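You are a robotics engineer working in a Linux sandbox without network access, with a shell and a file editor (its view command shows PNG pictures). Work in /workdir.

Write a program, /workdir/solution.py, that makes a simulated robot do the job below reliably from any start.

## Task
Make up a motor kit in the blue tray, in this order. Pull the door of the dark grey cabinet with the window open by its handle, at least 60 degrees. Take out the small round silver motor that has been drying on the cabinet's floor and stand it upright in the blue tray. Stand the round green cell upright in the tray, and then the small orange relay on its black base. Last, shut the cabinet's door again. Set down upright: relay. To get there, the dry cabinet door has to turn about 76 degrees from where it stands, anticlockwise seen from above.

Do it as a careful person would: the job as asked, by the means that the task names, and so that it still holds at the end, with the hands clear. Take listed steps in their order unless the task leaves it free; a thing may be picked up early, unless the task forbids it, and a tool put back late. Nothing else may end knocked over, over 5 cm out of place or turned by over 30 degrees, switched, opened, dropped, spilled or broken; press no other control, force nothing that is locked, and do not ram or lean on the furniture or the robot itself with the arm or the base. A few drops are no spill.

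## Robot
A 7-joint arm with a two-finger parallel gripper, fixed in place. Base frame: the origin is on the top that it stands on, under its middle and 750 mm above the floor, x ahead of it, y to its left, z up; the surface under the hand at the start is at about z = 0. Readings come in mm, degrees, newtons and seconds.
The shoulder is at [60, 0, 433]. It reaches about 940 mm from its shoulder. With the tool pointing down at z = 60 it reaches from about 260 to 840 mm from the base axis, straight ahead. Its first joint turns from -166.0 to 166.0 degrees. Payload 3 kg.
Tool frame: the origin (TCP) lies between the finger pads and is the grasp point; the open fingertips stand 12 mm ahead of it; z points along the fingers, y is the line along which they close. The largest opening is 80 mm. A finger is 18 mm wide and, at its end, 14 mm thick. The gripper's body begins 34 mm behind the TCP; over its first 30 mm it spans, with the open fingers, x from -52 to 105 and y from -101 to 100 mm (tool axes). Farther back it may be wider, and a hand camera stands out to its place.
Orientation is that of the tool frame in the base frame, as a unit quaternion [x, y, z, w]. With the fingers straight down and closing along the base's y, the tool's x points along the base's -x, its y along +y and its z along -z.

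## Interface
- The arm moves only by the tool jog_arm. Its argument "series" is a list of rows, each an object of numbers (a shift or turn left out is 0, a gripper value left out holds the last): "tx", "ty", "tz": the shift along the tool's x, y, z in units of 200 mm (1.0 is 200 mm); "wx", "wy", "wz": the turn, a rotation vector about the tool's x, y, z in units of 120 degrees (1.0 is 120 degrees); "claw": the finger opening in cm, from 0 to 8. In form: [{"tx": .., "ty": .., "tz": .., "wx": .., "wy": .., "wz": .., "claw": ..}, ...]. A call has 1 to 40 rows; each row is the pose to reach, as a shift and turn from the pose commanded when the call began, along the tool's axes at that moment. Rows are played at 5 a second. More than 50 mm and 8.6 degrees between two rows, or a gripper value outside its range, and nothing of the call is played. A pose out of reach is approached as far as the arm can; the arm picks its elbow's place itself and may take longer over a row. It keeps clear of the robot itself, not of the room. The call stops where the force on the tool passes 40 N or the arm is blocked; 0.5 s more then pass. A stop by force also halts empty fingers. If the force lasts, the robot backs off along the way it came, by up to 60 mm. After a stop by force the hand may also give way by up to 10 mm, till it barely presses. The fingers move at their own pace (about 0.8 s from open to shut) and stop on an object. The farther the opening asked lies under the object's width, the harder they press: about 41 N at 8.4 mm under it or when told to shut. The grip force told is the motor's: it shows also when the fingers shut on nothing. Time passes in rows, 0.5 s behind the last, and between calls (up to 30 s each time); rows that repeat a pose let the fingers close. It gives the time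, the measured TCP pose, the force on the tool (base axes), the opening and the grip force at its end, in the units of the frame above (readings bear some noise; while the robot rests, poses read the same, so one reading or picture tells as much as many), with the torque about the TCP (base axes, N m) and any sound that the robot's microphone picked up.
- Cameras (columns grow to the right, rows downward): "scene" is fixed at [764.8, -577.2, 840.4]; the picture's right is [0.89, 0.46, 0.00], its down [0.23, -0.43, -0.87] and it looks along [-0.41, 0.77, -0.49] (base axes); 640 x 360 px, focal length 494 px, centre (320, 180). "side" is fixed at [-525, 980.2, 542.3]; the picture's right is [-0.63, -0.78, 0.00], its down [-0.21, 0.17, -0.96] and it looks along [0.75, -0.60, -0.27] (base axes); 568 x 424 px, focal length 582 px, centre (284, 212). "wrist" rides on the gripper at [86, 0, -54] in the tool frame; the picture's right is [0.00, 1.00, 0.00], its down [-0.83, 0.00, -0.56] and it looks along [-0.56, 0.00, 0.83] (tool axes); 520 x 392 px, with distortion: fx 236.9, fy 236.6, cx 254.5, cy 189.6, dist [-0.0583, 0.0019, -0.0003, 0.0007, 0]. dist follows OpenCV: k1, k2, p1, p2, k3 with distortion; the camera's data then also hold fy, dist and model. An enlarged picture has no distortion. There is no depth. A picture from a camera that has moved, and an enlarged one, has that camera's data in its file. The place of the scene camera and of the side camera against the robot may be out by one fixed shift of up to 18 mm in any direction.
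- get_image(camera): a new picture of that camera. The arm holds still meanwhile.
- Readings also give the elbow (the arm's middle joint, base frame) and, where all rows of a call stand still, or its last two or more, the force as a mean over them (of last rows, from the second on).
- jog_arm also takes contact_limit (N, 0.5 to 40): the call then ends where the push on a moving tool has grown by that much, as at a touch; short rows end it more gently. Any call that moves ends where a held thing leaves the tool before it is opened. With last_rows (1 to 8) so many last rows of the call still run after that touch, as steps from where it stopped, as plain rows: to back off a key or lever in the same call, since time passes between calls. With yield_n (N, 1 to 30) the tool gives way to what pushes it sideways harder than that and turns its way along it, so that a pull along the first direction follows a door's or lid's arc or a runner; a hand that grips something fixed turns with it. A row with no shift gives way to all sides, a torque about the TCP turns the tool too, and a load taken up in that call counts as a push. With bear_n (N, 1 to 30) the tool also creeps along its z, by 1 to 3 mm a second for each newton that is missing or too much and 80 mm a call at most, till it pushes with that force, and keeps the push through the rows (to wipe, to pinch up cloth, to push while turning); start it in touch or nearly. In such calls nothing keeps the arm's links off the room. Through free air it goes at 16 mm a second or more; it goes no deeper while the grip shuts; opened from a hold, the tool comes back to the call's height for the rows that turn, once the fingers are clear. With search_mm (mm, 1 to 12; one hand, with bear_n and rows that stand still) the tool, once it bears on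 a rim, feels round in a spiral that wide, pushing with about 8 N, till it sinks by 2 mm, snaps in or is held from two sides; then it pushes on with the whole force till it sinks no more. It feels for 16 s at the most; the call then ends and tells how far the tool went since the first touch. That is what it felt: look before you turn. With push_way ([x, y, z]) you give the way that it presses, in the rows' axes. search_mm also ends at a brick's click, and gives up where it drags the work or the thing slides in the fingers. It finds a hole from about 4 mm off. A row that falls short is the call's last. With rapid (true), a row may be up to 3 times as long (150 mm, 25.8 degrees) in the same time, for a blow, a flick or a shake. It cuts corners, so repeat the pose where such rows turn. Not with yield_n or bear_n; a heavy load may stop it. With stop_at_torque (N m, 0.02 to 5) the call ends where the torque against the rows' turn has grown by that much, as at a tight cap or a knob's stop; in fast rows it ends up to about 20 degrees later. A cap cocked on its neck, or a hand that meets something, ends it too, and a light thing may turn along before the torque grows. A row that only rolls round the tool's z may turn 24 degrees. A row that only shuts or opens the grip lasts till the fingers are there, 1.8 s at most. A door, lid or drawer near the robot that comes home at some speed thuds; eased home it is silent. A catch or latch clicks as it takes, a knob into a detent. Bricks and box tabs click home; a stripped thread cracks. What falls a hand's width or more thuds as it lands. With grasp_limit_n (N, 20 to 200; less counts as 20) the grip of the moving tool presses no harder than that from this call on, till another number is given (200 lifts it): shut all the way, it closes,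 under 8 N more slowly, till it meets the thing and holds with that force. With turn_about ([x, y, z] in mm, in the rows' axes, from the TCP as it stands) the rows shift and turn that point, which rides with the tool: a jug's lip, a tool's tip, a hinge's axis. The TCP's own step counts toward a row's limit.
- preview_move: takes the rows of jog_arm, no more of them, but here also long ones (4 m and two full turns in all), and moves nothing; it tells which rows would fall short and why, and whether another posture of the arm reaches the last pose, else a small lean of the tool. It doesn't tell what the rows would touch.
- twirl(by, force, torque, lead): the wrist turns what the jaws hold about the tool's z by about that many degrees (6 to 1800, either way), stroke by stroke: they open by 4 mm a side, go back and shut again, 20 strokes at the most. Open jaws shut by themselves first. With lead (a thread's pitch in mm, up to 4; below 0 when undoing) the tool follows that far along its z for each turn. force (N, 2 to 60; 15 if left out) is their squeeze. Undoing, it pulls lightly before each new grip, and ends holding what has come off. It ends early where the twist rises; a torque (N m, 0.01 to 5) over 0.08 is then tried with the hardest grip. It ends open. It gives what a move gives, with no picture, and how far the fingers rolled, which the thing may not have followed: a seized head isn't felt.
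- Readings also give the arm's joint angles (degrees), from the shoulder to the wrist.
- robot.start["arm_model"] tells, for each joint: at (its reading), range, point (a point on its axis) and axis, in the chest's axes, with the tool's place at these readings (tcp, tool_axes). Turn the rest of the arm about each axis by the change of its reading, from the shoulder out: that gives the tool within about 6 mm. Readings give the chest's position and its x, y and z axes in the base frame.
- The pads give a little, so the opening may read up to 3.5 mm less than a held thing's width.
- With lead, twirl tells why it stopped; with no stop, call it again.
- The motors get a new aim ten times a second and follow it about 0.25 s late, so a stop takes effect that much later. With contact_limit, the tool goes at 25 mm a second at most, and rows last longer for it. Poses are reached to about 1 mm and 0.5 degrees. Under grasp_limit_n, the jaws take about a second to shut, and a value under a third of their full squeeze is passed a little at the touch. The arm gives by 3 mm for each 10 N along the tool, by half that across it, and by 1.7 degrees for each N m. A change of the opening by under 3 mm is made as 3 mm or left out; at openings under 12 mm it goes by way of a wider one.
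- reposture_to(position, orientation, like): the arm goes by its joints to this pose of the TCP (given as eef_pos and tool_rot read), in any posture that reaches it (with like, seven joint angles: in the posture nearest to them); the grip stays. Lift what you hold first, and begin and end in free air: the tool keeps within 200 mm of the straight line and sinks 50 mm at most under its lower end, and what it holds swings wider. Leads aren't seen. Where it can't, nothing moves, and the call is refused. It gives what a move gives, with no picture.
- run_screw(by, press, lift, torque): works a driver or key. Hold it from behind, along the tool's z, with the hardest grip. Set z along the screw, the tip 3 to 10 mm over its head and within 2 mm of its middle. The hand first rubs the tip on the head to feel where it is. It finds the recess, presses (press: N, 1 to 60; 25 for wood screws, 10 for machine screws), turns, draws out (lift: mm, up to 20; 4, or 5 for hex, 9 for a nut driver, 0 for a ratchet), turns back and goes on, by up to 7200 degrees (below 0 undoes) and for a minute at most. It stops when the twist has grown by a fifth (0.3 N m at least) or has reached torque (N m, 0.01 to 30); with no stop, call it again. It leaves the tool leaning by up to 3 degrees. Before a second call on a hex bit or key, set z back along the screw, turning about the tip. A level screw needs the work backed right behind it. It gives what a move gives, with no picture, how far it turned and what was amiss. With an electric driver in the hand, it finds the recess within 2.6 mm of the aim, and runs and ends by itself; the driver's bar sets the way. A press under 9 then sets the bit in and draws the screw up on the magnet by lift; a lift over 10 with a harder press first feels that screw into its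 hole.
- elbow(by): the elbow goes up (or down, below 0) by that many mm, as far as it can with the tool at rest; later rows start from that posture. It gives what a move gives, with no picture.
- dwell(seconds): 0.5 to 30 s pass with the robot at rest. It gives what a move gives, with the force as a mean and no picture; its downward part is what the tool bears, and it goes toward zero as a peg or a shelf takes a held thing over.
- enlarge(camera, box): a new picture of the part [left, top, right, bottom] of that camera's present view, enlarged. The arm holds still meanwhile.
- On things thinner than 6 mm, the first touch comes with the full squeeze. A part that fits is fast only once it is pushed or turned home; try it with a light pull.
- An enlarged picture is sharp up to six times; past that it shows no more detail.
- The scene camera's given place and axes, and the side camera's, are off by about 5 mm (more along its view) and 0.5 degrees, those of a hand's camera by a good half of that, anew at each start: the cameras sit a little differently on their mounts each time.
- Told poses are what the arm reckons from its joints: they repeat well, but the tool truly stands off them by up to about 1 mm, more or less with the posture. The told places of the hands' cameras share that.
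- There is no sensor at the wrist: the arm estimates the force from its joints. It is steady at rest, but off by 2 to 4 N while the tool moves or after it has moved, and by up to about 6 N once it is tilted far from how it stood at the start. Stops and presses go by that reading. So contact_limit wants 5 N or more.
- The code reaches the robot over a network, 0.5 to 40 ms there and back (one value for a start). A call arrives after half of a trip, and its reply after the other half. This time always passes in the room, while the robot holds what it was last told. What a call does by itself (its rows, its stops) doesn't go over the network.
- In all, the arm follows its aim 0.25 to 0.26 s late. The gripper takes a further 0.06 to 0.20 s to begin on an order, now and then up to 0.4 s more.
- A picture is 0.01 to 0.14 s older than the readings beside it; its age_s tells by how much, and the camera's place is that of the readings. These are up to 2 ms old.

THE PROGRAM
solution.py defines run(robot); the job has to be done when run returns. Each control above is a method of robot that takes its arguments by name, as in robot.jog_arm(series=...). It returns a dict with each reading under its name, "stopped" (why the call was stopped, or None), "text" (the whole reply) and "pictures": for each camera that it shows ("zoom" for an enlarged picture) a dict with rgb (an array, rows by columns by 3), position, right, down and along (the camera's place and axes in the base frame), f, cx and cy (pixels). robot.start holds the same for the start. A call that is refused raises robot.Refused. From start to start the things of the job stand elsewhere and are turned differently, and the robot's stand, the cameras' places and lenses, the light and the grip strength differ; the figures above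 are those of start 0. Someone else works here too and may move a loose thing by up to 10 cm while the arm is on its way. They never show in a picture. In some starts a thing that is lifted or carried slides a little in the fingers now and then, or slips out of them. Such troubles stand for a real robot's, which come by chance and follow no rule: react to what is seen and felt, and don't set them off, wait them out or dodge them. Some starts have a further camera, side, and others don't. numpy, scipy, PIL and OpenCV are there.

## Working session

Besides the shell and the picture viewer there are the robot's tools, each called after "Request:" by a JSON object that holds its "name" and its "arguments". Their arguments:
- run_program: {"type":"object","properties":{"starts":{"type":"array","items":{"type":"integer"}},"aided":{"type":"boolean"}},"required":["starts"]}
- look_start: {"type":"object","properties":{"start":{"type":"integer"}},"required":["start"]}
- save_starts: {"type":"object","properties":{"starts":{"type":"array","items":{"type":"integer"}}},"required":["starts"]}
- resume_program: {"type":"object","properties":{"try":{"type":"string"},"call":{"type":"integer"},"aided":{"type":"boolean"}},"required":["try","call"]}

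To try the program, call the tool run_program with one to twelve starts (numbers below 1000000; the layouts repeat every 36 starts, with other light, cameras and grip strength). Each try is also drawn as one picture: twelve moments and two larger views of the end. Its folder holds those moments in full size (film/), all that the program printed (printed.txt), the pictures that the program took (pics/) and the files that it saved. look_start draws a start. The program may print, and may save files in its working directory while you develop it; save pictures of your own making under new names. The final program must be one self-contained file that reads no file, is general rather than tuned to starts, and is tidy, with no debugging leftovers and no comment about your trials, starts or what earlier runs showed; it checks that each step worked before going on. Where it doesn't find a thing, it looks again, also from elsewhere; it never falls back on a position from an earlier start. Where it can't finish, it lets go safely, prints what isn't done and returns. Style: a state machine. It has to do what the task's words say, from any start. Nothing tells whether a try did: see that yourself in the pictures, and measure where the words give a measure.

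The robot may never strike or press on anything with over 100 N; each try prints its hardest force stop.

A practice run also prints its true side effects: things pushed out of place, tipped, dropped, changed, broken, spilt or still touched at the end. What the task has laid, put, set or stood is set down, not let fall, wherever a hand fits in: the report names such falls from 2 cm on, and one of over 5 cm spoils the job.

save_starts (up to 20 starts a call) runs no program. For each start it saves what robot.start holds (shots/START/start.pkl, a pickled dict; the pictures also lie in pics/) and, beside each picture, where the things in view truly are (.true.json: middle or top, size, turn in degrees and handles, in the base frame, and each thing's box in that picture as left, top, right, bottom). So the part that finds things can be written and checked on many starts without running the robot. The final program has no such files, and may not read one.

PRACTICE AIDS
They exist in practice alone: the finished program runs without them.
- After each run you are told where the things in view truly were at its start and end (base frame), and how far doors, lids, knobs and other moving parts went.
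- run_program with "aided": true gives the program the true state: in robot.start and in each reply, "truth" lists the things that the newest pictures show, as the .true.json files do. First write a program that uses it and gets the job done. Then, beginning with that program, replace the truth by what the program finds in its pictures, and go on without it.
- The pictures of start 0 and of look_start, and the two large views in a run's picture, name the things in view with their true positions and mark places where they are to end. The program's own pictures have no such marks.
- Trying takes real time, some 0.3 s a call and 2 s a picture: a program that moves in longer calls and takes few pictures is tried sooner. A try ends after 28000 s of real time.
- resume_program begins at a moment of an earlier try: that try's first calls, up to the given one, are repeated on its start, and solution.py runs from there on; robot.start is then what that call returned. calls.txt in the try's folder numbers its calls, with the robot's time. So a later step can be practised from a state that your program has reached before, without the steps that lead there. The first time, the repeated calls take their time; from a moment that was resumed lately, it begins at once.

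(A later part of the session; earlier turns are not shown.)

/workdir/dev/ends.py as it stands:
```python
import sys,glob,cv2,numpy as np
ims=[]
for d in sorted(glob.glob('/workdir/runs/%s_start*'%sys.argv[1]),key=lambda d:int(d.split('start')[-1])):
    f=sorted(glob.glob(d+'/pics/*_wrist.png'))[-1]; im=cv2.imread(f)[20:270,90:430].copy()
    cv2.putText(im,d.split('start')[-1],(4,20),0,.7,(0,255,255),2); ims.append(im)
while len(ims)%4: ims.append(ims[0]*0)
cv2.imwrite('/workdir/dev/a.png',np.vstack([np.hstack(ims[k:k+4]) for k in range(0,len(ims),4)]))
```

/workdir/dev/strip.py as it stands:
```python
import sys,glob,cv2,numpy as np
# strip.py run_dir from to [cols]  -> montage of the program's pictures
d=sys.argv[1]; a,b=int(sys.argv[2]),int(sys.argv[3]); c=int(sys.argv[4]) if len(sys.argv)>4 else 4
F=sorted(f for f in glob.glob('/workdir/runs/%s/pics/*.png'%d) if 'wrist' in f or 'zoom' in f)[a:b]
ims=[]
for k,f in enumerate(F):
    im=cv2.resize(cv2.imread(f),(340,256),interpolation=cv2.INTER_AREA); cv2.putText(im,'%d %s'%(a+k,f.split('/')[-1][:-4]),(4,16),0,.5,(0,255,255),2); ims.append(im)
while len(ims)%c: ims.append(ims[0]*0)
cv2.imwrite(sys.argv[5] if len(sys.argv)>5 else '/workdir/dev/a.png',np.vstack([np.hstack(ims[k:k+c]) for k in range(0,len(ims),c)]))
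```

View /workdir/dev/a.png

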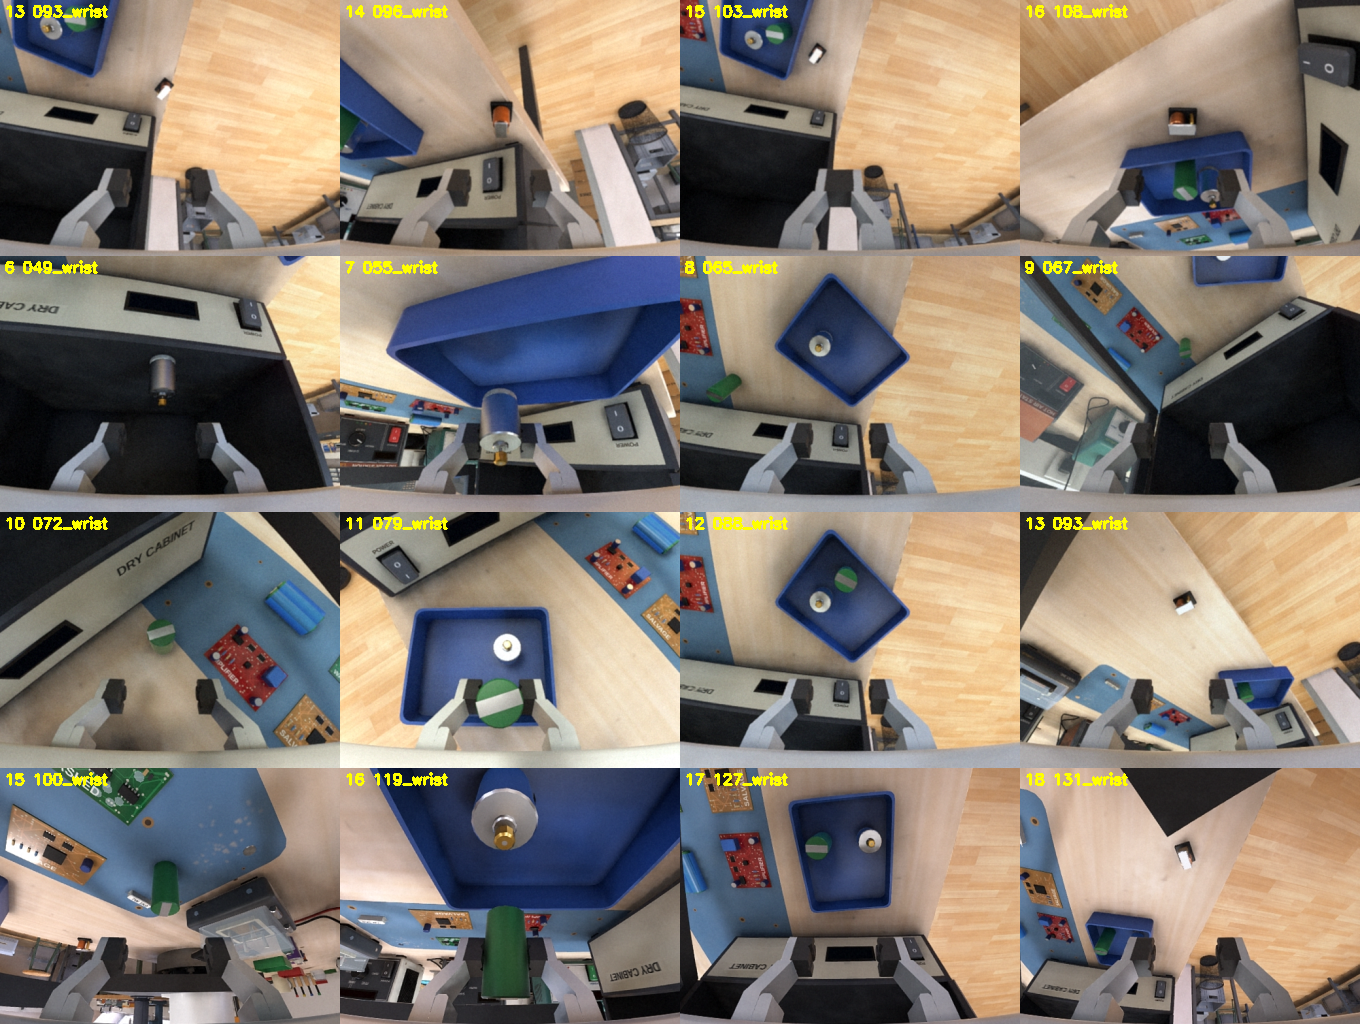

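Request:
{"name": "run_program", "arguments": {"starts": [3602,7204,10806,14407,18009,21610,25212,28813,32415,36016,39617,43218]}}

```text
start 3602: the program ran to its end; ended at 307 s after 127 calls; force stops 0; side effects: none; picture: runs/022_start3602/film.png
truly, at the start (base frame, mm): dry cabinet door middle [504.0, 445.0, 250.0], turned to 0.0 degrees (shut 0.0, open 92.0); damp motor middle [502.0, 502.0, 125.0], turned -135.0 degrees; blue board tray top [341.0, 468.0, 3.0], turned -56.0 degrees; cell with a tab middle [241.0, 268.0, 25.0], turned -18.0 degrees; open relay middle [472.0, 362.0, 13.0], turned -159.0 degrees
truly, at the end (base frame, mm): dry cabinet door middle [504.0, 445.0, 250.0], turned to 0.0 degrees (shut 0.0, open 92.0); damp motor middle [360.0, 442.0, 28.0], turned -176.0 degrees; blue board tray top [341.0, 468.0, 3.0], turned -56.0 degrees; cell with a tab middle [315.0, 452.0, 28.0], turned -166.0 degrees; open relay middle [368.0, 484.0, 16.0], turned -130.0 degrees; blue board tray middle [341.0, 468.0, 15.0], turned -56.0 degrees; dry cabinet power switch middle [409.0, 543.0, 45.0], turned to -7.0 degrees (shut -7.0, open 7.0); amplifier board middle [495.0, 269.0, 7.0], turned -135.0 degrees; dry cabinet middle [612.0, 548.0, 200.0], turned -45.0 degrees; salvage board middle [417.0, 191.0, 7.0], turned -135.0 degrees; power resistor middle [342.0, 117.0, 5.0], turned -139.0 degrees; sleeved cell pack middle [573.0, 205.0, 10.0], turned -135.0 degrees; washed board middle [488.0, 120.0, 1.0], turned -135.0 degrees
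truly, parts that move: dry cabinet door turns from 0 (shut) to 92 (open) degrees: 0 at the start, 0 to 75.9 on the way, 0 at the end; dry cabinet power switch turns from -7 (shut) to 7 (open) degrees: -7 at the start, -7 to -7 on the way, -7 at the end; hot air station heat knob turns from 0 (shut) to 120 (open) degrees: 0 at the start, 0 to 0 on the way, 0 at the end; test jig clamp lid turns from 0 (shut) to 100 (open) degrees: -0 at the start, -0 to -0 on the way, -0 at the end; hot air station power switch turns from -7 (shut) to 7 (open) degrees: -7 at the start, -7 to -7 on the way, -7 at the end; soldering station heat knob turns from 0 (shut) to 120 (open) degrees: 0 at the start, 0 to 0 on the way, 0 at the end; power supply power switch turns from -7 (shut) to 7 (open) degrees: -7 at the start, -7 to -7 on the way, -7 at the end; power supply voltage knob turns from 0 (shut) to 180 (open) degrees: 0 at the start, 0 to 0 on the way, 0 at the end
The kit stands in the tray and the door is shut.

start 7204: the program ran to its end; ended at 313 s after 125 calls; force stops 0; side effects: none; picture: runs/022_start7204/film.png
truly, at the start (base frame, mm): dry cabinet door middle [671.0, -42.0, 250.0], turned to 0.0 degrees (shut 0.0, open 92.0); damp motor middle [710.0, 0.0, 125.0], turned 180.0 degrees; blue board tray top [491.0, -20.0, 3.0], turned -171.0 degrees; cell with a tab middle [403.0, 136.0, 25.0], turned 75.0 degrees; open relay middle [232.0, 115.0, 13.0], turned 81.0 degrees; hot air wand middle [425.0, -450.0, 225.0], turned -180.0 degrees; hot air station heat knob middle [427.0, -379.0, 60.0], turned to 0.0 degrees (shut 0.0, open 120.0); salvage board middle [430.0, -160.0, 7.0], turned 180.0 degrees; soldering iron middle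 [683.0, -452.0, 223.0], turned -180.0 degrees; power resistor middle [325.0, -160.0, 5.0], turned 176.0 degrees; hot air wand lead middle [363.0, -467.0, 119.0]; washed board middle [430.0, -260.0, 1.0], turned 180.0 degrees; test jig clamp lid middle [200.0, -233.0, 55.0], turned to -0.0 degrees (shut 0.0, open 100.0); amplifier board middle [540.0, -160.0, 7.0], turned 180.0 degrees; sleeved cell pack middle [550.0, -260.0, 10.0], turned 180.0 degrees; wire spool middle [850.0, -125.0, 307.0], turned -90.0 degrees
truly, at the end (base frame, mm): dry cabinet door middle [671.0, -42.0, 250.0], turned to 0.0 degrees (shut 0.0, open 92.0); damp motor middle [512.0, -18.0, 28.0], turned 118.0 degrees; blue board tray top [491.0, -20.0, 3.0], turned -171.0 degrees; cell with a tab middle [462.0, 5.0, 28.0], turned 69.0 degrees; open relay middle [472.0, -54.0, 16.0], turned 174.0 degrees; blue board tray middle [491.0, -20.0, 15.0], turned -171.0 degrees; amplifier board middle [540.0, -160.0, 7.0], turned 180.0 degrees; dry cabinet power switch middle [673.0, 95.0, 45.0], turned to -7.0 degrees (shut -7.0, open 7.0); salvage board middle [430.0, -160.0, 7.0], turned 180.0 degrees; power resistor middle [325.0, -160.0, 5.0], turned 176.0 degrees; sleeved cell pack middle [550.0, -260.0, 10.0], turned 180.0 degrees; washed board middle [430.0, -260.0, 1.0], turned 180.0 degrees; dry cabinet middle [820.0, -45.0, 200.0], turned -90.0 degrees; wire spool middle [850.0, -125.0, 307.0], turned -90.0 degrees; hot air station heat knob middle [427.0, -379.0, 60.0], turned to 0.0 degrees (shut 0.0, open 120.0); hot air station power switch middle [507.0, -383.0, 40.0], turned to -7.0 degrees (shut -7.0, open 7.0)
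truly, parts that move: dry cabinet door turns from 0 (shut) to 92 (open) degrees: 0 at the start, 0 to 76.2 on the way, 0 at the end; hot air station heat knob turns from 0 (shut) to 120 (open) degrees: 0 at the start, 0 to 0 on the way, 0 at the end; test jig clamp lid turns from 0 (shut) to 100 (open) degrees: -0 at the start, -0 to -0 on the way, -0 at the end; dry cabinet power switch turns from -7 (shut) to 7 (open) degrees: -7 at the start, -7 to -7 on the way, -7 at the end; hot air station power switch turns from -7 (shut) to 7 (open) degrees: -7 at the start, -7 to -7 on the way, -7 at the end; power supply power switch turns from -7 (shut) to 7 (open) degrees: -7 at the start, -7 to -7 on the way, -7 at the end; power supply voltage knob turns from 0 (shut) to 180 (open) degrees: 0 at the start, 0 to 0 on the way, 0 at the end; soldering station heat knob turns from 0 (shut) to 120 (open) degrees: 0 at the start, 0 to 0 on the way, 0 at the end
The kit stands in the tray and the door is shut.

start 10806: the program ran to its end; ended at 295 s after 126 calls; force stops 0; side effects: none; picture: runs/022_start10806/film.png
truly, at the start (base frame, mm): dry cabinet door middle [504.0, 445.0, 250.0], turned to 0.0 degrees (shut 0.0, open 92.0); damp motor middle [502.0, 502.0, 125.0], turned -135.0 degrees; blue board tray top [345.0, 413.0, 3.0], turned 47.0 degrees; cell with a tab middle [127.0, 296.0, 25.0], turned -12.0 degrees; open relay middle [469.0, 357.0, 13.0], turned 80.0 degrees; circuit board middle [583.0, 619.0, 285.0], turned -45.0 degrees; wire spool middle [689.0, 513.0, 307.0], turned -45.0 degrees; blue board tray middle [345.0, 413.0, 15.0], turned 47.0 degrees; dry cabinet power switch middle [409.0, 543.0, 45.0], turned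 to -7.0 degrees (shut -7.0, open 7.0); amplifier board middle [495.0, 269.0, 7.0], turned -135.0 degrees; salvage board middle [417.0, 191.0, 7.0], turned -135.0 degrees; dry cabinet middle [612.0, 548.0, 200.0], turned -45.0 degrees
truly, at the end (base frame, mm): dry cabinet door middle [504.0, 445.0, 250.0], turned to 0.0 degrees (shut 0.0, open 92.0); damp motor middle [327.0, 398.0, 28.0], turned -166.0 degrees; blue board tray top [345.0, 413.0, 3.0], turned 47.0 degrees; cell with a tab middle [369.0, 393.0, 28.0], turned -96.0 degrees; open relay middle [375.0, 446.0, 16.0], turned 62.0 degrees; blue board tray middle [345.0, 413.0, 15.0], turned 47.0 degrees; dry cabinet power switch middle [409.0, 543.0, 45.0], turned to -7.0 degrees (shut -7.0, open 7.0); amplifier board middle [495.0, 269.0, 7.0], turned -135.0 degrees; salvage board middle [417.0, 191.0, 7.0], turned -135.0 degrees; power resistor middle [342.0, 117.0, 5.0], turned -139.0 degrees; dry cabinet middle [612.0, 548.0, 200.0], turned -45.0 degrees; sleeved cell pack middle [573.0, 205.0, 10.0], turned -135.0 degrees; washed board middle [488.0, 120.0, 1.0], turned -135.0 degrees; wire spool middle [689.0, 513.0, 307.0], turned -45.0 degrees; test jig clamp lid middle [306.0, -23.0, 55.0], turned to -0.0 degrees (shut 0.0, open 100.0); hot air station power switch middle [629.0, 88.0, 40.0], turned to -7.0 degrees (shut -7.0, open 7.0)
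truly, parts that move: dry cabinet door turns from 0 (shut) to 92 (open) degrees: 0 at the start, 0 to 76.2 on the way, 0 at the end; dry cabinet power switch turns from -7 (shut) to 7 (open) degrees: -7 at the start, -7 to -7 on the way, -7 at the end; hot air station heat knob turns from 0 (shut) to 120 (open) degrees: 0 at the start, 0 to 0 on the way, 0 at the end; test jig clamp lid turns from 0 (shut) to 100 (open) degrees: -0 at the start, -0 to -0 on the way, -0 at the end; hot air station power switch turns from -7 (shut) to 7 (open) degrees: -7 at the start, -7 to -7 on the way, -7 at the end; power supply power switch turns from -7 (shut) to 7 (open) degrees: -7 at the start, -7 to -7 on the way, -7 at the end; power supply voltage knob turns from 0 (shut) to 180 (open) degrees: 0 at the start, 0 to 0 on the way, 0 at the end; soldering station heat knob turns from 0 (shut) to 120 (open) degrees: 0 at the start, 0 to 0 on the way, 0 at the end
The kit stands in the tray and the door is shut.

start 14407: the program ran to its end; ended at 278 s after 120 calls; force stops 0; side effects: none; picture: runs/022_start14407/film.png
truly, at the start (base frame, mm): dry cabinet door middle [504.0, 445.0, 250.0], turned to 0.0 degrees (shut 0.0, open 92.0); damp motor middle [502.0, 502.0, 125.0], turned -135.0 degrees; blue board tray top [392.0, 418.0, 3.0], turned -142.0 degrees; cell with a tab middle [194.0, 331.0, 25.0], turned 17.0 degrees; open relay middle [260.0, 286.0, 13.0], turned -37.0 degrees; hot air wand middle [619.0, -18.0, 225.0], turned -135.0 degrees; hot air wand lead middle [587.0, -73.0, 119.0]; hot air station heat knob middle [569.0, 34.0, 60.0], turned to 0.0 degrees (shut 0.0, open 120.0); test jig clamp lid middle [306.0, -23.0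, 55.0], turned to -0.0 degrees (shut 0.0, open 100.0); power supply power switch middle [439.0, -103.0, 40.0], turned to -7.0 degrees (shut -7.0, open 7.0); power supply voltage knob middle [388.0, -147.0, 52.0], turned to 0.0 degrees (shut 0.0, open 180.0); test jig middle [311.0, -28.0, 20.0], turned -135.0 degrees; hot air station middle [654.0, -10.0, 100.0], turned -135.0 degrees; washed board middle [488.0, 120.0, 1.0], turned -135.0 degrees; power resistor middle [342.0, 117.0, 5.0], turned -139.0 degrees; hot air station power switch middle [629.0, 88.0, 40.0], turned to -7.0 degrees (shut -7.0, open 7.0)
truly, at the end (base frame, mm): dry cabinet door middle [504.0, 445.0, 250.0], turned to 0.0 degrees (shut 0.0, open 92.0); damp motor middle [377.0, 405.0, 28.0], turned 172.0 degrees; blue board tray top [392.0, 418.0, 3.0], turned -142.0 degrees; cell with a tab middle [357.0, 427.0, 28.0], turned -24.0 degrees; open relay middle [411.0, 431.0, 16.0], turned 38.0 degrees; blue board tray middle [392.0, 418.0, 15.0], turned -142.0 degrees; dry cabinet power switch middle [409.0, 543.0, 45.0], turned to -7.0 degrees (shut -7.0, open 7.0); amplifier board middle [495.0, 269.0, 7.0], turned -135.0 degrees; salvage board middle [417.0, 191.0, 7.0], turned -135.0 degrees; dry cabinet middle [612.0, 548.0, 200.0], turned -45.0 degrees; sleeved cell pack middle [573.0, 205.0, 10.0], turned -135.0 degrees; power resistor middle [342.0, 117.0, 5.0], turned -139.0 degrees; washed board middle [488.0, 120.0, 1.0], turned -135.0 degrees; hot air station power switch middle [629.0, 88.0, 40.0], turned to -7.0 degrees (shut -7.0, open 7.0); hot air station heat knob middle [569.0, 34.0, 60.0], turned to 0.0 degrees (shut 0.0, open 120.0); soldering station heat knob middle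 [757.0, 222.0, 60.0], turned to 0.0 degrees (shut 0.0, open 120.0)
truly, parts that move: dry cabinet door turns from 0 (shut) to 92 (open) degrees: 0 at the start, 0 to 76.3 on the way, 0 at the end; hot air station heat knob turns from 0 (shut) to 120 (open) degrees: 0 at the start, 0 to 0 on the way, 0 at the end; test jig clamp lid turns from 0 (shut) to 100 (open) degrees: -0 at the start, -0 to -0 on the way, -0 at the end; power supply power switch turns from -7 (shut) to 7 (open) degrees: -7 at the start, -7 to -7 on the way, -7 at the end; power supply voltage knob turns from 0 (shut) to 180 (open) degrees: 0 at the start, 0 to 0 on the way, 0 at the end; hot air station power switch turns from -7 (shut) to 7 (open) degrees: -7 at the start, -7 to -7 on the way, -7 at the end; dry cabinet power switch turns from -7 (shut) to 7 (open) degrees: -7 at the start, -7 to -7 on the way, -7 at the end; soldering station heat knob turns from 0 (shut) to 120 (open) degrees: 0 at the start, 0 to 0 on the way, 0 at the end
The kit stands in the tray and the door is shut.

start 18009: the program ran to its end; ended at 356 s after 149 calls; force stops 0; side effects: none; picture: runs/022_start18009/film.png
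truly, at the start (base frame, mm): dry cabinet door middle [574.0, 516.0, 250.0], turned to 0.0 degrees (shut 0.0, open 92.0); damp motor middle [573.0, 573.0, 125.0], turned -135.0 degrees; blue board tray top [377.0, 494.0, 3.0], turned -35.0 degrees; cell with a tab middle [329.0, 142.0, 25.0], turned -25.0 degrees; open relay middle [264.0, 245.0, 13.0], turned -6.0 degrees
truly, at the end (base frame, mm): dry cabinet door middle [574.0, 516.0, 250.0], turned to 0.0 degrees (shut 0.0, open 92.0); damp motor middle [414.0, 467.0, 28.0], turned 112.0 degrees; blue board tray top [377.0, 495.0, 3.0], turned -35.0 degrees; cell with a tab middle [378.0, 456.0, 28.0], turned 43.0 degrees; open relay middle [358.0, 506.0, 16.0], turned -35.0 degrees; blue board tray middle [377.0, 495.0, 15.0], turned -35.0 degrees; dry cabinet power switch middle [479.0, 614.0, 45.0], turned to -7.0 degrees (shut -7.0, open 7.0); amplifier board middle [566.0, 340.0, 7.0], turned -135.0 degrees; salvage board middle [488.0, 262.0, 7.0], turned -135.0 degrees; circuit board middle [654.0, 690.0, 285.0], turned -45.0 degrees; dry cabinet middle [682.0, 619.0, 200.0], turned -45.0 degrees; power resistor middle [413.0, 187.0, 5.0], turned -139.0 degrees; wire spool middle [760.0, 584.0, 307.0], turned -45.0 degrees; sleeved cell pack middle [643.0, 276.0, 10.0], turned -135.0 degrees; washed board middle [559.0, 191.0, 1.0], turned -135.0 degrees
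truly, parts that move: dry cabinet door turns from 0 (shut) to 92 (open) degrees: 0 at the start, 0 to 75.8 on the way, 0 at the end; dry cabinet power switch turns from -7 (shut) to 7 (open) degrees: -7 at the start, -7 to -7 on the way, -7 at the end; hot air station heat knob turns from 0 (shut) to 120 (open) degrees: 0 at the start, 0 to 0 on the way, 0 at the end; test jig clamp lid turns from 0 (shut) to 100 (open) degrees: -0 at the start, -0 to -0 on the way, -0 at the end; hot air station power switch turns from -7 (shut) to 7 (open) degrees: -7 at the start, -7 to -7 on the way, -7 at the end; soldering station heat knob turns from 0 (shut) to 120 (open) degrees: 0 at the start, 0 to 0 on the way, 0 at the end; soldering station power switch turns from -7 (shut) to 7 (open) degrees: -7 at the start, -7 to -7 on the way, -7 at the end; power supply power switch turns from -7 (shut) to 7 (open) degrees: -7 at the start, -7 to -7 on the way, -7 at the end
pick: the motor is no longer where it was
The kit stands in the tray and the door is shut.

start 21610: the program ran to its end; ended at 334 s after 139 calls; force stops 0; side effects: none; picture: runs/022_start21610/film.png
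truly, at the start (base frame, mm): dry cabinet door middle [504.0, 445.0, 250.0], turned to 0.0 degrees (shut 0.0, open 92.0); damp motor middle [502.0, 502.0, 125.0], turned -135.0 degrees; blue board tray top [347.0, 424.0, 3.0], turned 60.0 degrees; cell with a tab middle [314.0, 192.0, 25.0], turned 94.0 degrees; open relay middle [243.0, 267.0, 13.0], turned 67.0 degrees; circuit board middle [583.0, 619.0, 285.0], turned -45.0 degrees; wire spool middle [689.0, 513.0, 307.0], turned -45.0 degrees; blue board tray middle [347.0, 424.0, 15.0], turned 60.0 degrees; dry cabinet power switch middle [409.0, 543.0, 45.0], turned to -7.0 degrees (shut -7.0, open 7.0); dry cabinet middle [612.0, 548.0, 200.0], turned -45.0 degrees; amplifier board middle [495.0, 269.0, 7.0], turned -135.0 degrees; salvage board middle [417.0, 191.0, 7.0], turned -135.0 degrees
truly, at the end (base frame, mm): dry cabinet door middle [504.0, 445.0, 250.0], turned to 0.0 degrees (shut 0.0, open 92.0); damp motor middle [359.0, 441.0, 28.0], turned 153.0 degrees; blue board tray top [347.0, 424.0, 3.0], turned 60.0 degrees; cell with a tab middle [308.0, 420.0, 28.0], turned 133.0 degrees; open relay middle [363.0, 387.0, 16.0], turned 134.0 degrees; blue board tray middle [347.0, 424.0, 15.0], turned 60.0 degrees; dry cabinet power switch middle [409.0, 543.0, 45.0], turned to -7.0 degrees (shut -7.0, open 7.0); amplifier board middle [495.0, 269.0, 7.0], turned -135.0 degrees; salvage board middle [417.0, 191.0, 7.0], turned -135.0 degrees; dry cabinet middle [612.0, 548.0, 200.0], turned -45.0 degrees; power resistor middle [342.0, 117.0, 5.0], turned -139.0 degrees; circuit board middle [583.0, 619.0, 285.0], turned -45.0 degrees; sleeved cell pack middle [573.0, 205.0, 10.0], turned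 -135.0 degrees; washed board middle [488.0, 120.0, 1.0], turned -135.0 degrees; wire spool middle [689.0, 513.0, 307.0], turned -45.0 degrees; test jig clamp lid middle [306.0, -23.0, 55.0], turned to -0.0 degrees (shut 0.0, open 100.0)
truly, parts that move: dry cabinet door turns from 0 (shut) to 92 (open) degrees: 0 at the start, 0 to 76 on the way, 0 at the end; dry cabinet power switch turns from -7 (shut) to 7 (open) degrees: -7 at the start, -7 to -7 on the way, -7 at the end; hot air station heat knob turns from 0 (shut) to 120 (open) degrees: 0 at the start, 0 to 0 on the way, 0 at the end; hot air station power switch turns from -7 (shut) to 7 (open) degrees: -7 at the start, -7 to -7 on the way, -7 at the end; test jig clamp lid turns from 0 (shut) to 100 (open) degrees: -0 at the start, -0 to -0 on the way, -0 at the end; power supply power switch turns from -7 (shut) to 7 (open) degrees: -7 at the start, -7 to -7 on the way, -7 at the end; power supply voltage knob turns from 0 (shut) to 180 (open) degrees: 0 at the start, 0 to 0 on the way, 0 at the end; soldering station heat knob turns from 0 (shut) to 120 (open) degrees: 0 at the start, 0 to 0 on the way, 0 at the end
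carry: what the jaws held has slipped
The kit stands in the tray and the door is shut.

start 25212: the program ran to its end; ended at 298 s after 123 calls; force stops 0; side effects: none; picture: runs/022_start25212/film.png
truly, at the start (base frame, mm): dry cabinet door middle [515.0, -575.0, 250.0], turned to 0.0 degrees (shut 0.0, open 92.0); damp motor middle [573.0, -573.0, 125.0], turned 135.0 degrees; blue board tray top [508.0, -406.0, 3.0], turned -113.0 degrees; cell with a tab middle [407.0, -527.0, 25.0], turned 42.0 degrees; open relay middle [260.0, -142.0, 13.0], turned -49.0 degrees
truly, at the end (base frame, mm): dry cabinet door middle [515.0, -575.0, 250.0], turned to 0.0 degrees (shut 0.0, open 92.0); damp motor middle [504.0, -434.0, 28.0], turned 123.0 degrees; blue board tray top [508.0, -406.0, 3.0], turned -113.0 degrees; cell with a tab middle [470.0, -415.0, 28.0], turned 124.0 degrees; open relay middle [518.0, -384.0, 16.0], turned 66.0 degrees; blue board tray middle [508.0, -406.0, 15.0], turned -113.0 degrees; dry cabinet power switch middle [614.0, -480.0, 45.0], turned to -7.0 degrees (shut -7.0, open 7.0); amplifier board middle [339.0, -566.0, 7.0], turned 135.0 degrees; salvage board middle [262.0, -488.0, 7.0], turned 135.0 degrees; dry cabinet middle [619.0, -682.0, 200.0], turned -135.0 degrees; power resistor middle [187.0, -413.0, 5.0], turned 131.0 degrees; sleeved cell pack middle [276.0, -643.0, 10.0], turned 135.0 degrees; washed board middle [191.0, -559.0, 1.0], turned 135.0 degrees; wire spool middle [583.0, -760.0, 307.0], turned -135.0 degrees
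truly, parts that move: dry cabinet door turns from 0 (shut) to 92 (open) degrees: 0 at the start, 0 to 76.2 on the way, 0 at the end; dry cabinet power switch turns from -7 (shut) to 7 (open) degrees: -7 at the start, -7 to -7 on the way, -7 at the end; hot air station heat knob turns from 0 (shut) to 120 (open) degrees: 0 at the start, 0 to 0 on the way, 0 at the end; test jig clamp lid turns from 0 (shut) to 100 (open) degrees: -0 at the start, -0 to -0 on the way, -0 at the end; power supply power switch turns from -7 (shut) to 7 (open) degrees: -7 at the start, -7 to -7 on the way, -7 at the end; power supply voltage knob turns from 0 (shut) to 180 (open) degrees: 0 at the start, 0 to 0 on the way, 0 at the end; hot air station power switch turns from -7 (shut) to 7 (open) degrees: -7 at the start, -7 to -7 on the way, -7 at the end; soldering station heat knob turns from 0 (shut) to 120 (open) degrees: 0 at the start, 0 to 0 on the way, 0 at the end
The kit stands in the tray and the door is shut.

start 28813: the program ran to its end; ended at 306 s after 125 calls; force stops 0; side effects: none; picture: runs/022_start28813/film.png
truly, at the start (base frame, mm): dry cabinet door middle [515.0, -575.0, 250.0], turned to 0.0 degrees (shut 0.0, open 92.0); damp motor middle [573.0, -573.0, 125.0], turned 135.0 degrees; blue board tray top [514.0, -411.0, 3.0], turned -28.0 degrees; cell with a tab middle [235.0, -204.0, 25.0], turned -108.0 degrees; open relay middle [429.0, -251.0, 13.0], turned -176.0 degrees
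truly, at the end (base frame, mm): dry cabinet door middle [515.0, -575.0, 250.0], turned to 0.0 degrees (shut 0.0, open 92.0); damp motor middle [532.0, -422.0, 28.0], turned 88.0 degrees; blue board tray top [514.0, -411.0, 3.0], turned -28.0 degrees; cell with a tab middle [477.0, -427.0, 28.0], turned -166.0 degrees; open relay middle [507.0, -374.0, 16.0], turned -103.0 degrees; blue board tray middle [514.0, -411.0, 15.0], turned -28.0 degrees; dry cabinet power switch middle [614.0, -480.0, 45.0], turned to -7.0 degrees (shut -7.0, open 7.0); amplifier board middle [339.0, -566.0, 7.0], turned 135.0 degrees; salvage board middle [262.0, -488.0, 7.0], turned 135.0 degrees; dry cabinet middle [619.0, -682.0, 200.0], turned -135.0 degrees; power resistor middle [187.0, -413.0, 5.0], turned 131.0 degrees
truly, parts that move: dry cabinet door turns from 0 (shut) to 92 (open) degrees: 0 at the start, 0 to 75.8 on the way, 0 at the end; dry cabinet power switch turns from -7 (shut) to 7 (open) degrees: -7 at the start, -7 to -7 on the way, -7 at the end; hot air station heat knob turns from 0 (shut) to 120 (open) degrees: 0 at the start, 0 to 0 on the way, 0 at the end; test jig clamp lid turns from 0 (shut) to 100 (open) degrees: -0 at the start, -0 to -0 on the way, -0 at the end; soldering station power switch turns from -7 (shut) to 7 (open) degrees: -7 at the start, -7 to -7 on the way, -7 at the end
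pick: the relay is no longer where it was
The kit stands in the tray and the door is shut.

start 32415: the program ran to its end; ended at 375 s after 143 calls; force stops 0; side effects: none; picture: runs/022_start32415/film.png
truly, at the start (base frame, mm): dry cabinet door middle [445.0, -504.0, 250.0], turned to 0.0 degrees (shut 0.0, open 92.0); damp motor middle [502.0, -502.0, 125.0], turned 135.0 degrees; blue board tray top [291.0, -172.0, 3.0], turned 33.0 degrees; cell with a tab middle [92.0, -274.0, 25.0], turned -13.0 degrees; open relay middle [103.0, -192.0, 13.0], turned 64.0 degrees; blue board tray middle [291.0, -172.0, 15.0], turned 33.0 degrees
truly, at the end (base frame, mm): dry cabinet door middle [445.0, -504.0, 250.0], turned to 0.0 degrees (shut 0.0, open 92.0); damp motor middle [290.0, -208.0, 28.0], turned -84.0 degrees; blue board tray top [291.0, -172.0, 3.0], turned 33.0 degrees; cell with a tab middle [250.0, -197.0, 28.0], turned 166.0 degrees; open relay middle [312.0, -155.0, 16.0], turned -161.0 degrees; blue board tray middle [291.0, -172.0, 15.0], turned 33.0 degrees; power resistor middle [117.0, -343.0, 5.0], turned 131.0 degrees; salvage board middle [191.0, -417.0, 7.0], turned 135.0 degrees; dry cabinet power switch middle [543.0, -409.0, 45.0], turned to -7.0 degrees (shut -7.0, open 7.0); amplifier board middle [269.0, -495.0, 7.0], turned 135.0 degrees; test jig clamp lid middle [-24.0, -306.0, 55.0], turned to -0.0 degrees (shut 0.0, open 100.0); test jig middle [-28.0, -311.0, 20.0], turned 135.0 degrees; washed board middle [120.0, -488.0, 1.0], turned 135.0 degrees; lamp module middle [-57.0, -156.0, 4.0], turned 135.0 degrees; sleeved cell pack middle [205.0, -573.0, 10.0], turned 135.0 degrees
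truly, parts that move: dry cabinet door turns from 0 (shut) to 92 (open) degrees: 0 at the start, 0 to 88.3 on the way, 0 at the end; dry cabinet power switch turns from -7 (shut) to 7 (open) degrees: -7 at the start, -7 to -7 on the way, -7 at the end; hot air station heat knob turns from 0 (shut) to 120 (open) degrees: 0 at the start, 0 to 0 on the way, 0 at the end; test jig clamp lid turns from 0 (shut) to 100 (open) degrees: -0 at the start, -0 to -0 on the way, -0 at the end; soldering station power switch turns from -7 (shut) to 7 (open) degrees: -7 at the start, -7 to -7 on the way, -7 at the end; power supply power switch turns from -7 (shut) to 7 (open) degrees: -7 at the start, -7 to -7 on the way, -7 at the end; power supply voltage knob turns from 0 (shut) to 180 (open) degrees: 0 at the start, 0 to 0 on the way, 0 at the end
carry: what the jaws held has slipped
The kit stands in the tray and the door is shut.

start 36016: the program ran to its end; ended at 386 s after 160 calls; force stops 0; side effects: none; picture: runs/022_start36016/film.png
truly, at the start (base frame, mm): dry cabinet door middle [515.0, -575.0, 250.0], turned to 0.0 degrees (shut 0.0, open 92.0); damp motor middle [573.0, -573.0, 125.0], turned 135.0 degrees; blue board tray top [520.0, -429.0, 3.0], turned -172.0 degrees; cell with a tab middle [107.0, -497.0, 25.0], turned 155.0 degrees; open relay middle [245.0, -207.0, 13.0], turned 42.0 degrees; test jig clamp lid middle [47.0, -377.0, 55.0], turned to -0.0 degrees (shut 0.0, open 100.0); hot air wand middle [53.0, -689.0, 225.0], turned 135.0 degrees; test jig middle [42.0, -382.0, 20.0], turned 135.0 degrees; power resistor middle [187.0, -413.0, 5.0], turned 131.0 degrees
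truly, at the end (base frame, mm): dry cabinet door middle [515.0, -575.0, 250.0], turned to 0.0 degrees (shut 0.0, open 92.0); damp motor middle [498.0, -432.0, 28.0], turned 101.0 degrees; blue board tray top [521.0, -429.0, 3.0], turned -172.0 degrees; cell with a tab middle [516.0, -399.0, 28.0], turned -113.0 degrees; open relay middle [547.0, -455.0, 16.0], turned 113.0 degrees; blue board tray middle [521.0, -429.0, 15.0], turned -172.0 degrees; dry cabinet power switch middle [614.0, -480.0, 45.0], turned to -7.0 degrees (shut -7.0, open 7.0); amplifier board middle [339.0, -566.0, 7.0], turned 135.0 degrees; dry cabinet middle [619.0, -682.0, 200.0], turned -135.0 degrees; salvage board middle [262.0, -488.0, 7.0], turned 135.0 degrees; power resistor middle [187.0, -413.0, 5.0], turned 131.0 degrees; sleeved cell pack middle [276.0, -643.0, 10.0], turned 135.0 degrees; wire spool middle [583.0, -760.0, 307.0], turned -135.0 degrees; washed board middle [191.0, -559.0, 1.0], turned 135.0 degrees
truly, parts that move: dry cabinet door turns from 0 (shut) to 92 (open) degrees: 0 at the start, 0 to 64.4 on the way, 0 at the end; test jig clamp lid turns from 0 (shut) to 100 (open) degrees: -0 at the start, -0 to -0 on the way, -0 at the end; dry cabinet power switch turns from -7 (shut) to 7 (open) degrees: -7 at the start, -7 to -7 on the way, -7 at the end; hot air station heat knob turns from 0 (shut) to 120 (open) degrees: 0 at the start, 0 to 0 on the way, 0 at the end; hot air station power switch turns from -7 (shut) to 7 (open) degrees: -7 at the start, -7 to -7 on the way, -7 at the end; power supply power switch turns from -7 (shut) to 7 (open) degrees: -7 at the start, -7 to -7 on the way, -7 at the end; power supply voltage knob turns from 0 (shut) to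 180 (open) degrees: 0 at the start, 0 to 0 on the way, 0 at the end; soldering station heat knob turns from 0 (shut) to 120 (open) degrees: 0 at the start, 0 to 0 on the way, 0 at the end
carry: what the jaws held has slipped
The kit stands in the tray and the door is shut.

start 39617: the program ran to its end; ended at 340 s after 144 calls; force stops 0; side effects: none; picture: runs/022_start39617/film.png
truly, at the start (base frame, mm): dry cabinet door middle [515.0, -575.0, 250.0], turned to 0.0 degrees (shut 0.0, open 92.0); damp motor middle [573.0, -573.0, 125.0], turned 135.0 degrees; blue board tray top [378.0, -373.0, 3.0], turned -103.0 degrees; cell with a tab middle [154.0, -506.0, 25.0], turned -66.0 degrees; open relay middle [212.0, -177.0, 13.0], turned 130.0 degrees; hot air wand middle [53.0, -689.0, 225.0], turned 135.0 degrees; test jig clamp lid middle [47.0, -377.0, 55.0], turned to -0.0 degrees (shut 0.0, open 100.0)
truly, at the end (base frame, mm): dry cabinet door middle [515.0, -575.0, 250.0], turned to 0.0 degrees (shut 0.0, open 92.0); damp motor middle [384.0, -333.0, 28.0], turned 73.0 degrees; blue board tray top [378.0, -373.0, 3.0], turned -103.0 degrees; cell with a tab middle [411.0, -356.0, 28.0], turned 134.0 degrees; open relay middle [372.0, -393.0, 16.0], turned -148.0 degrees; blue board tray middle [378.0, -373.0, 15.0], turned -103.0 degrees; salvage board middle [262.0, -488.0, 7.0], turned 135.0 degrees; amplifier board middle [339.0, -566.0, 7.0], turned 135.0 degrees; power resistor middle [187.0, -413.0, 5.0], turned 131.0 degrees; dry cabinet power switch middle [614.0, -480.0, 45.0], turned to -7.0 degrees (shut -7.0, open 7.0); washed board middle [191.0, -559.0, 1.0], turned 135.0 degrees; sleeved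 cell pack middle [276.0, -643.0, 10.0], turned 135.0 degrees; test jig clamp lid middle [47.0, -377.0, 55.0], turned to -0.0 degrees (shut 0.0, open 100.0); test jig middle [42.0, -382.0, 20.0], turned 135.0 degrees; dry cabinet middle [619.0, -682.0, 200.0], turned -135.0 degrees; hot air station heat knob middle [105.0, -640.0, 60.0], turned to 0.0 degrees (shut 0.0, open 120.0)
truly, parts that move: dry cabinet door turns from 0 (shut) to 92 (open) degrees: 0 at the start, 0 to 76.1 on the way, 0 at the end; test jig clamp lid turns from 0 (shut) to 100 (open) degrees: -0 at the start, -0 to -0 on the way, -0 at the end; dry cabinet power switch turns from -7 (shut) to 7 (open) degrees: -7 at the start, -7 to -7 on the way, -7 at the end; hot air station heat knob turns from 0 (shut) to 120 (open) degrees: 0 at the start, 0 to 0 on the way, 0 at the end; power supply power switch turns from -7 (shut) to 7 (open) degrees: -7 at the start, -7 to -7 on the way, -7 at the end; power supply voltage knob turns from 0 (shut) to 180 (open) degrees: 0 at the start, 0 to 0 on the way, 0 at the end; hot air station power switch turns from -7 (shut) to 7 (open) degrees: -7 at the start, -7 to -7 on the way, -7 at the end; soldering station heat knob turns from 0 (shut) to 120 (open) degrees: 0 at the start, 0 to 0 on the way, 0 at the end
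pick: the cell is no longer where it was
The kit stands in the tray and the door is shut.

start 43218: the program ran to its end; ended at 512 s after 197 calls; force stops 0; side effects: none; picture: runs/022_start43218/film.png
truly, at the start (base frame, mm): dry cabinet door middle [504.0, 445.0, 250.0], turned to 0.0 degrees (shut 0.0, open 92.0); damp motor middle [502.0, 502.0, 125.0], turned -135.0 degrees; blue board tray top [312.0, 401.0, 3.0], turned -65.0 degrees; cell with a tab middle [412.0, 467.0, 25.0], turned -22.0 degrees; open relay middle [364.0, 223.0, 13.0], turned -26.0 degrees; blue board tray middle [312.0, 401.0, 15.0], turned -65.0 degrees; circuit board middle [583.0, 619.0, 285.0], turned -45.0 degrees; dry cabinet power switch middle [409.0, 543.0, 45.0], turned to -7.0 degrees (shut -7.0, open 7.0)
truly, at the end (base frame, mm): dry cabinet door middle [504.0, 445.0, 250.0], turned to 0.0 degrees (shut 0.0, open 92.0); damp motor middle [322.0, 378.0, 28.0], turned 175.0 degrees; blue board tray top [312.0, 401.0, 3.0], turned -65.0 degrees; cell with a tab middle [286.0, 388.0, 28.0], turned -32.0 degrees; open relay middle [330.0, 433.0, 16.0], turned -141.0 degrees; blue board tray middle [312.0, 401.0, 15.0], turned -65.0 degrees; dry cabinet power switch middle [409.0, 543.0, 45.0], turned to -7.0 degrees (shut -7.0, open 7.0); amplifier board middle [495.0, 269.0, 7.0], turned -135.0 degrees; salvage board middle [417.0, 191.0, 7.0], turned -135.0 degrees; dry cabinet middle [612.0, 548.0, 200.0], turned -45.0 degrees; power resistor middle [343.0, 117.0, 5.0], turned -139.0 degrees; sleeved cell pack middle [573.0, 205.0, 10.0], turned -135.0 degrees; washed board middle [488.0, 120.0, 1.0], turned -135.0 degrees;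 wire spool middle [689.0, 513.0, 307.0], turned -45.0 degrees
truly, parts that move: dry cabinet door turns from 0 (shut) to 92 (open) degrees: 0 at the start, 0 to 84.2 on the way, 0 at the end; dry cabinet power switch turns from -7 (shut) to 7 (open) degrees: -7 at the start, -7 to -7 on the way, -7 at the end; hot air station heat knob turns from 0 (shut) to 120 (open) degrees: 0 at the start, 0 to 0 on the way, 0 at the end; test jig clamp lid turns from 0 (shut) to 100 (open) degrees: -0 at the start, -0 to -0 on the way, -0 at the end; power supply power switch turns from -7 (shut) to 7 (open) degrees: -7 at the start, -7 to -7 on the way, -7 at the end; power supply voltage knob turns from 0 (shut) to 180 (open) degrees: 0 at the start, 0 to 0 on the way, 0 at the end; hot air station power switch turns from -7 (shut) to 7 (open) degrees: -7 at the start, -7 to -7 on the way, -7 at the end; soldering station heat knob turns from 0 (shut) to 120 (open) degrees: 0 at the start, 0 to 0 on the way, 0 at the end
pick: what the jaws held has slipped
carry: what the jaws held has slipped
pick: what the jaws held has slipped
carry: what the jaws held has slipped
The kit stands in the tray and the door is shut.
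```

```bash
cd /workdir; python dev/ends.py 022; cp dev/a.png dev/b.png; python dev/strip.py 022_start43218 5 33 4; ls runs/022_start43218/pics | grep -c png
```

```text
33
```

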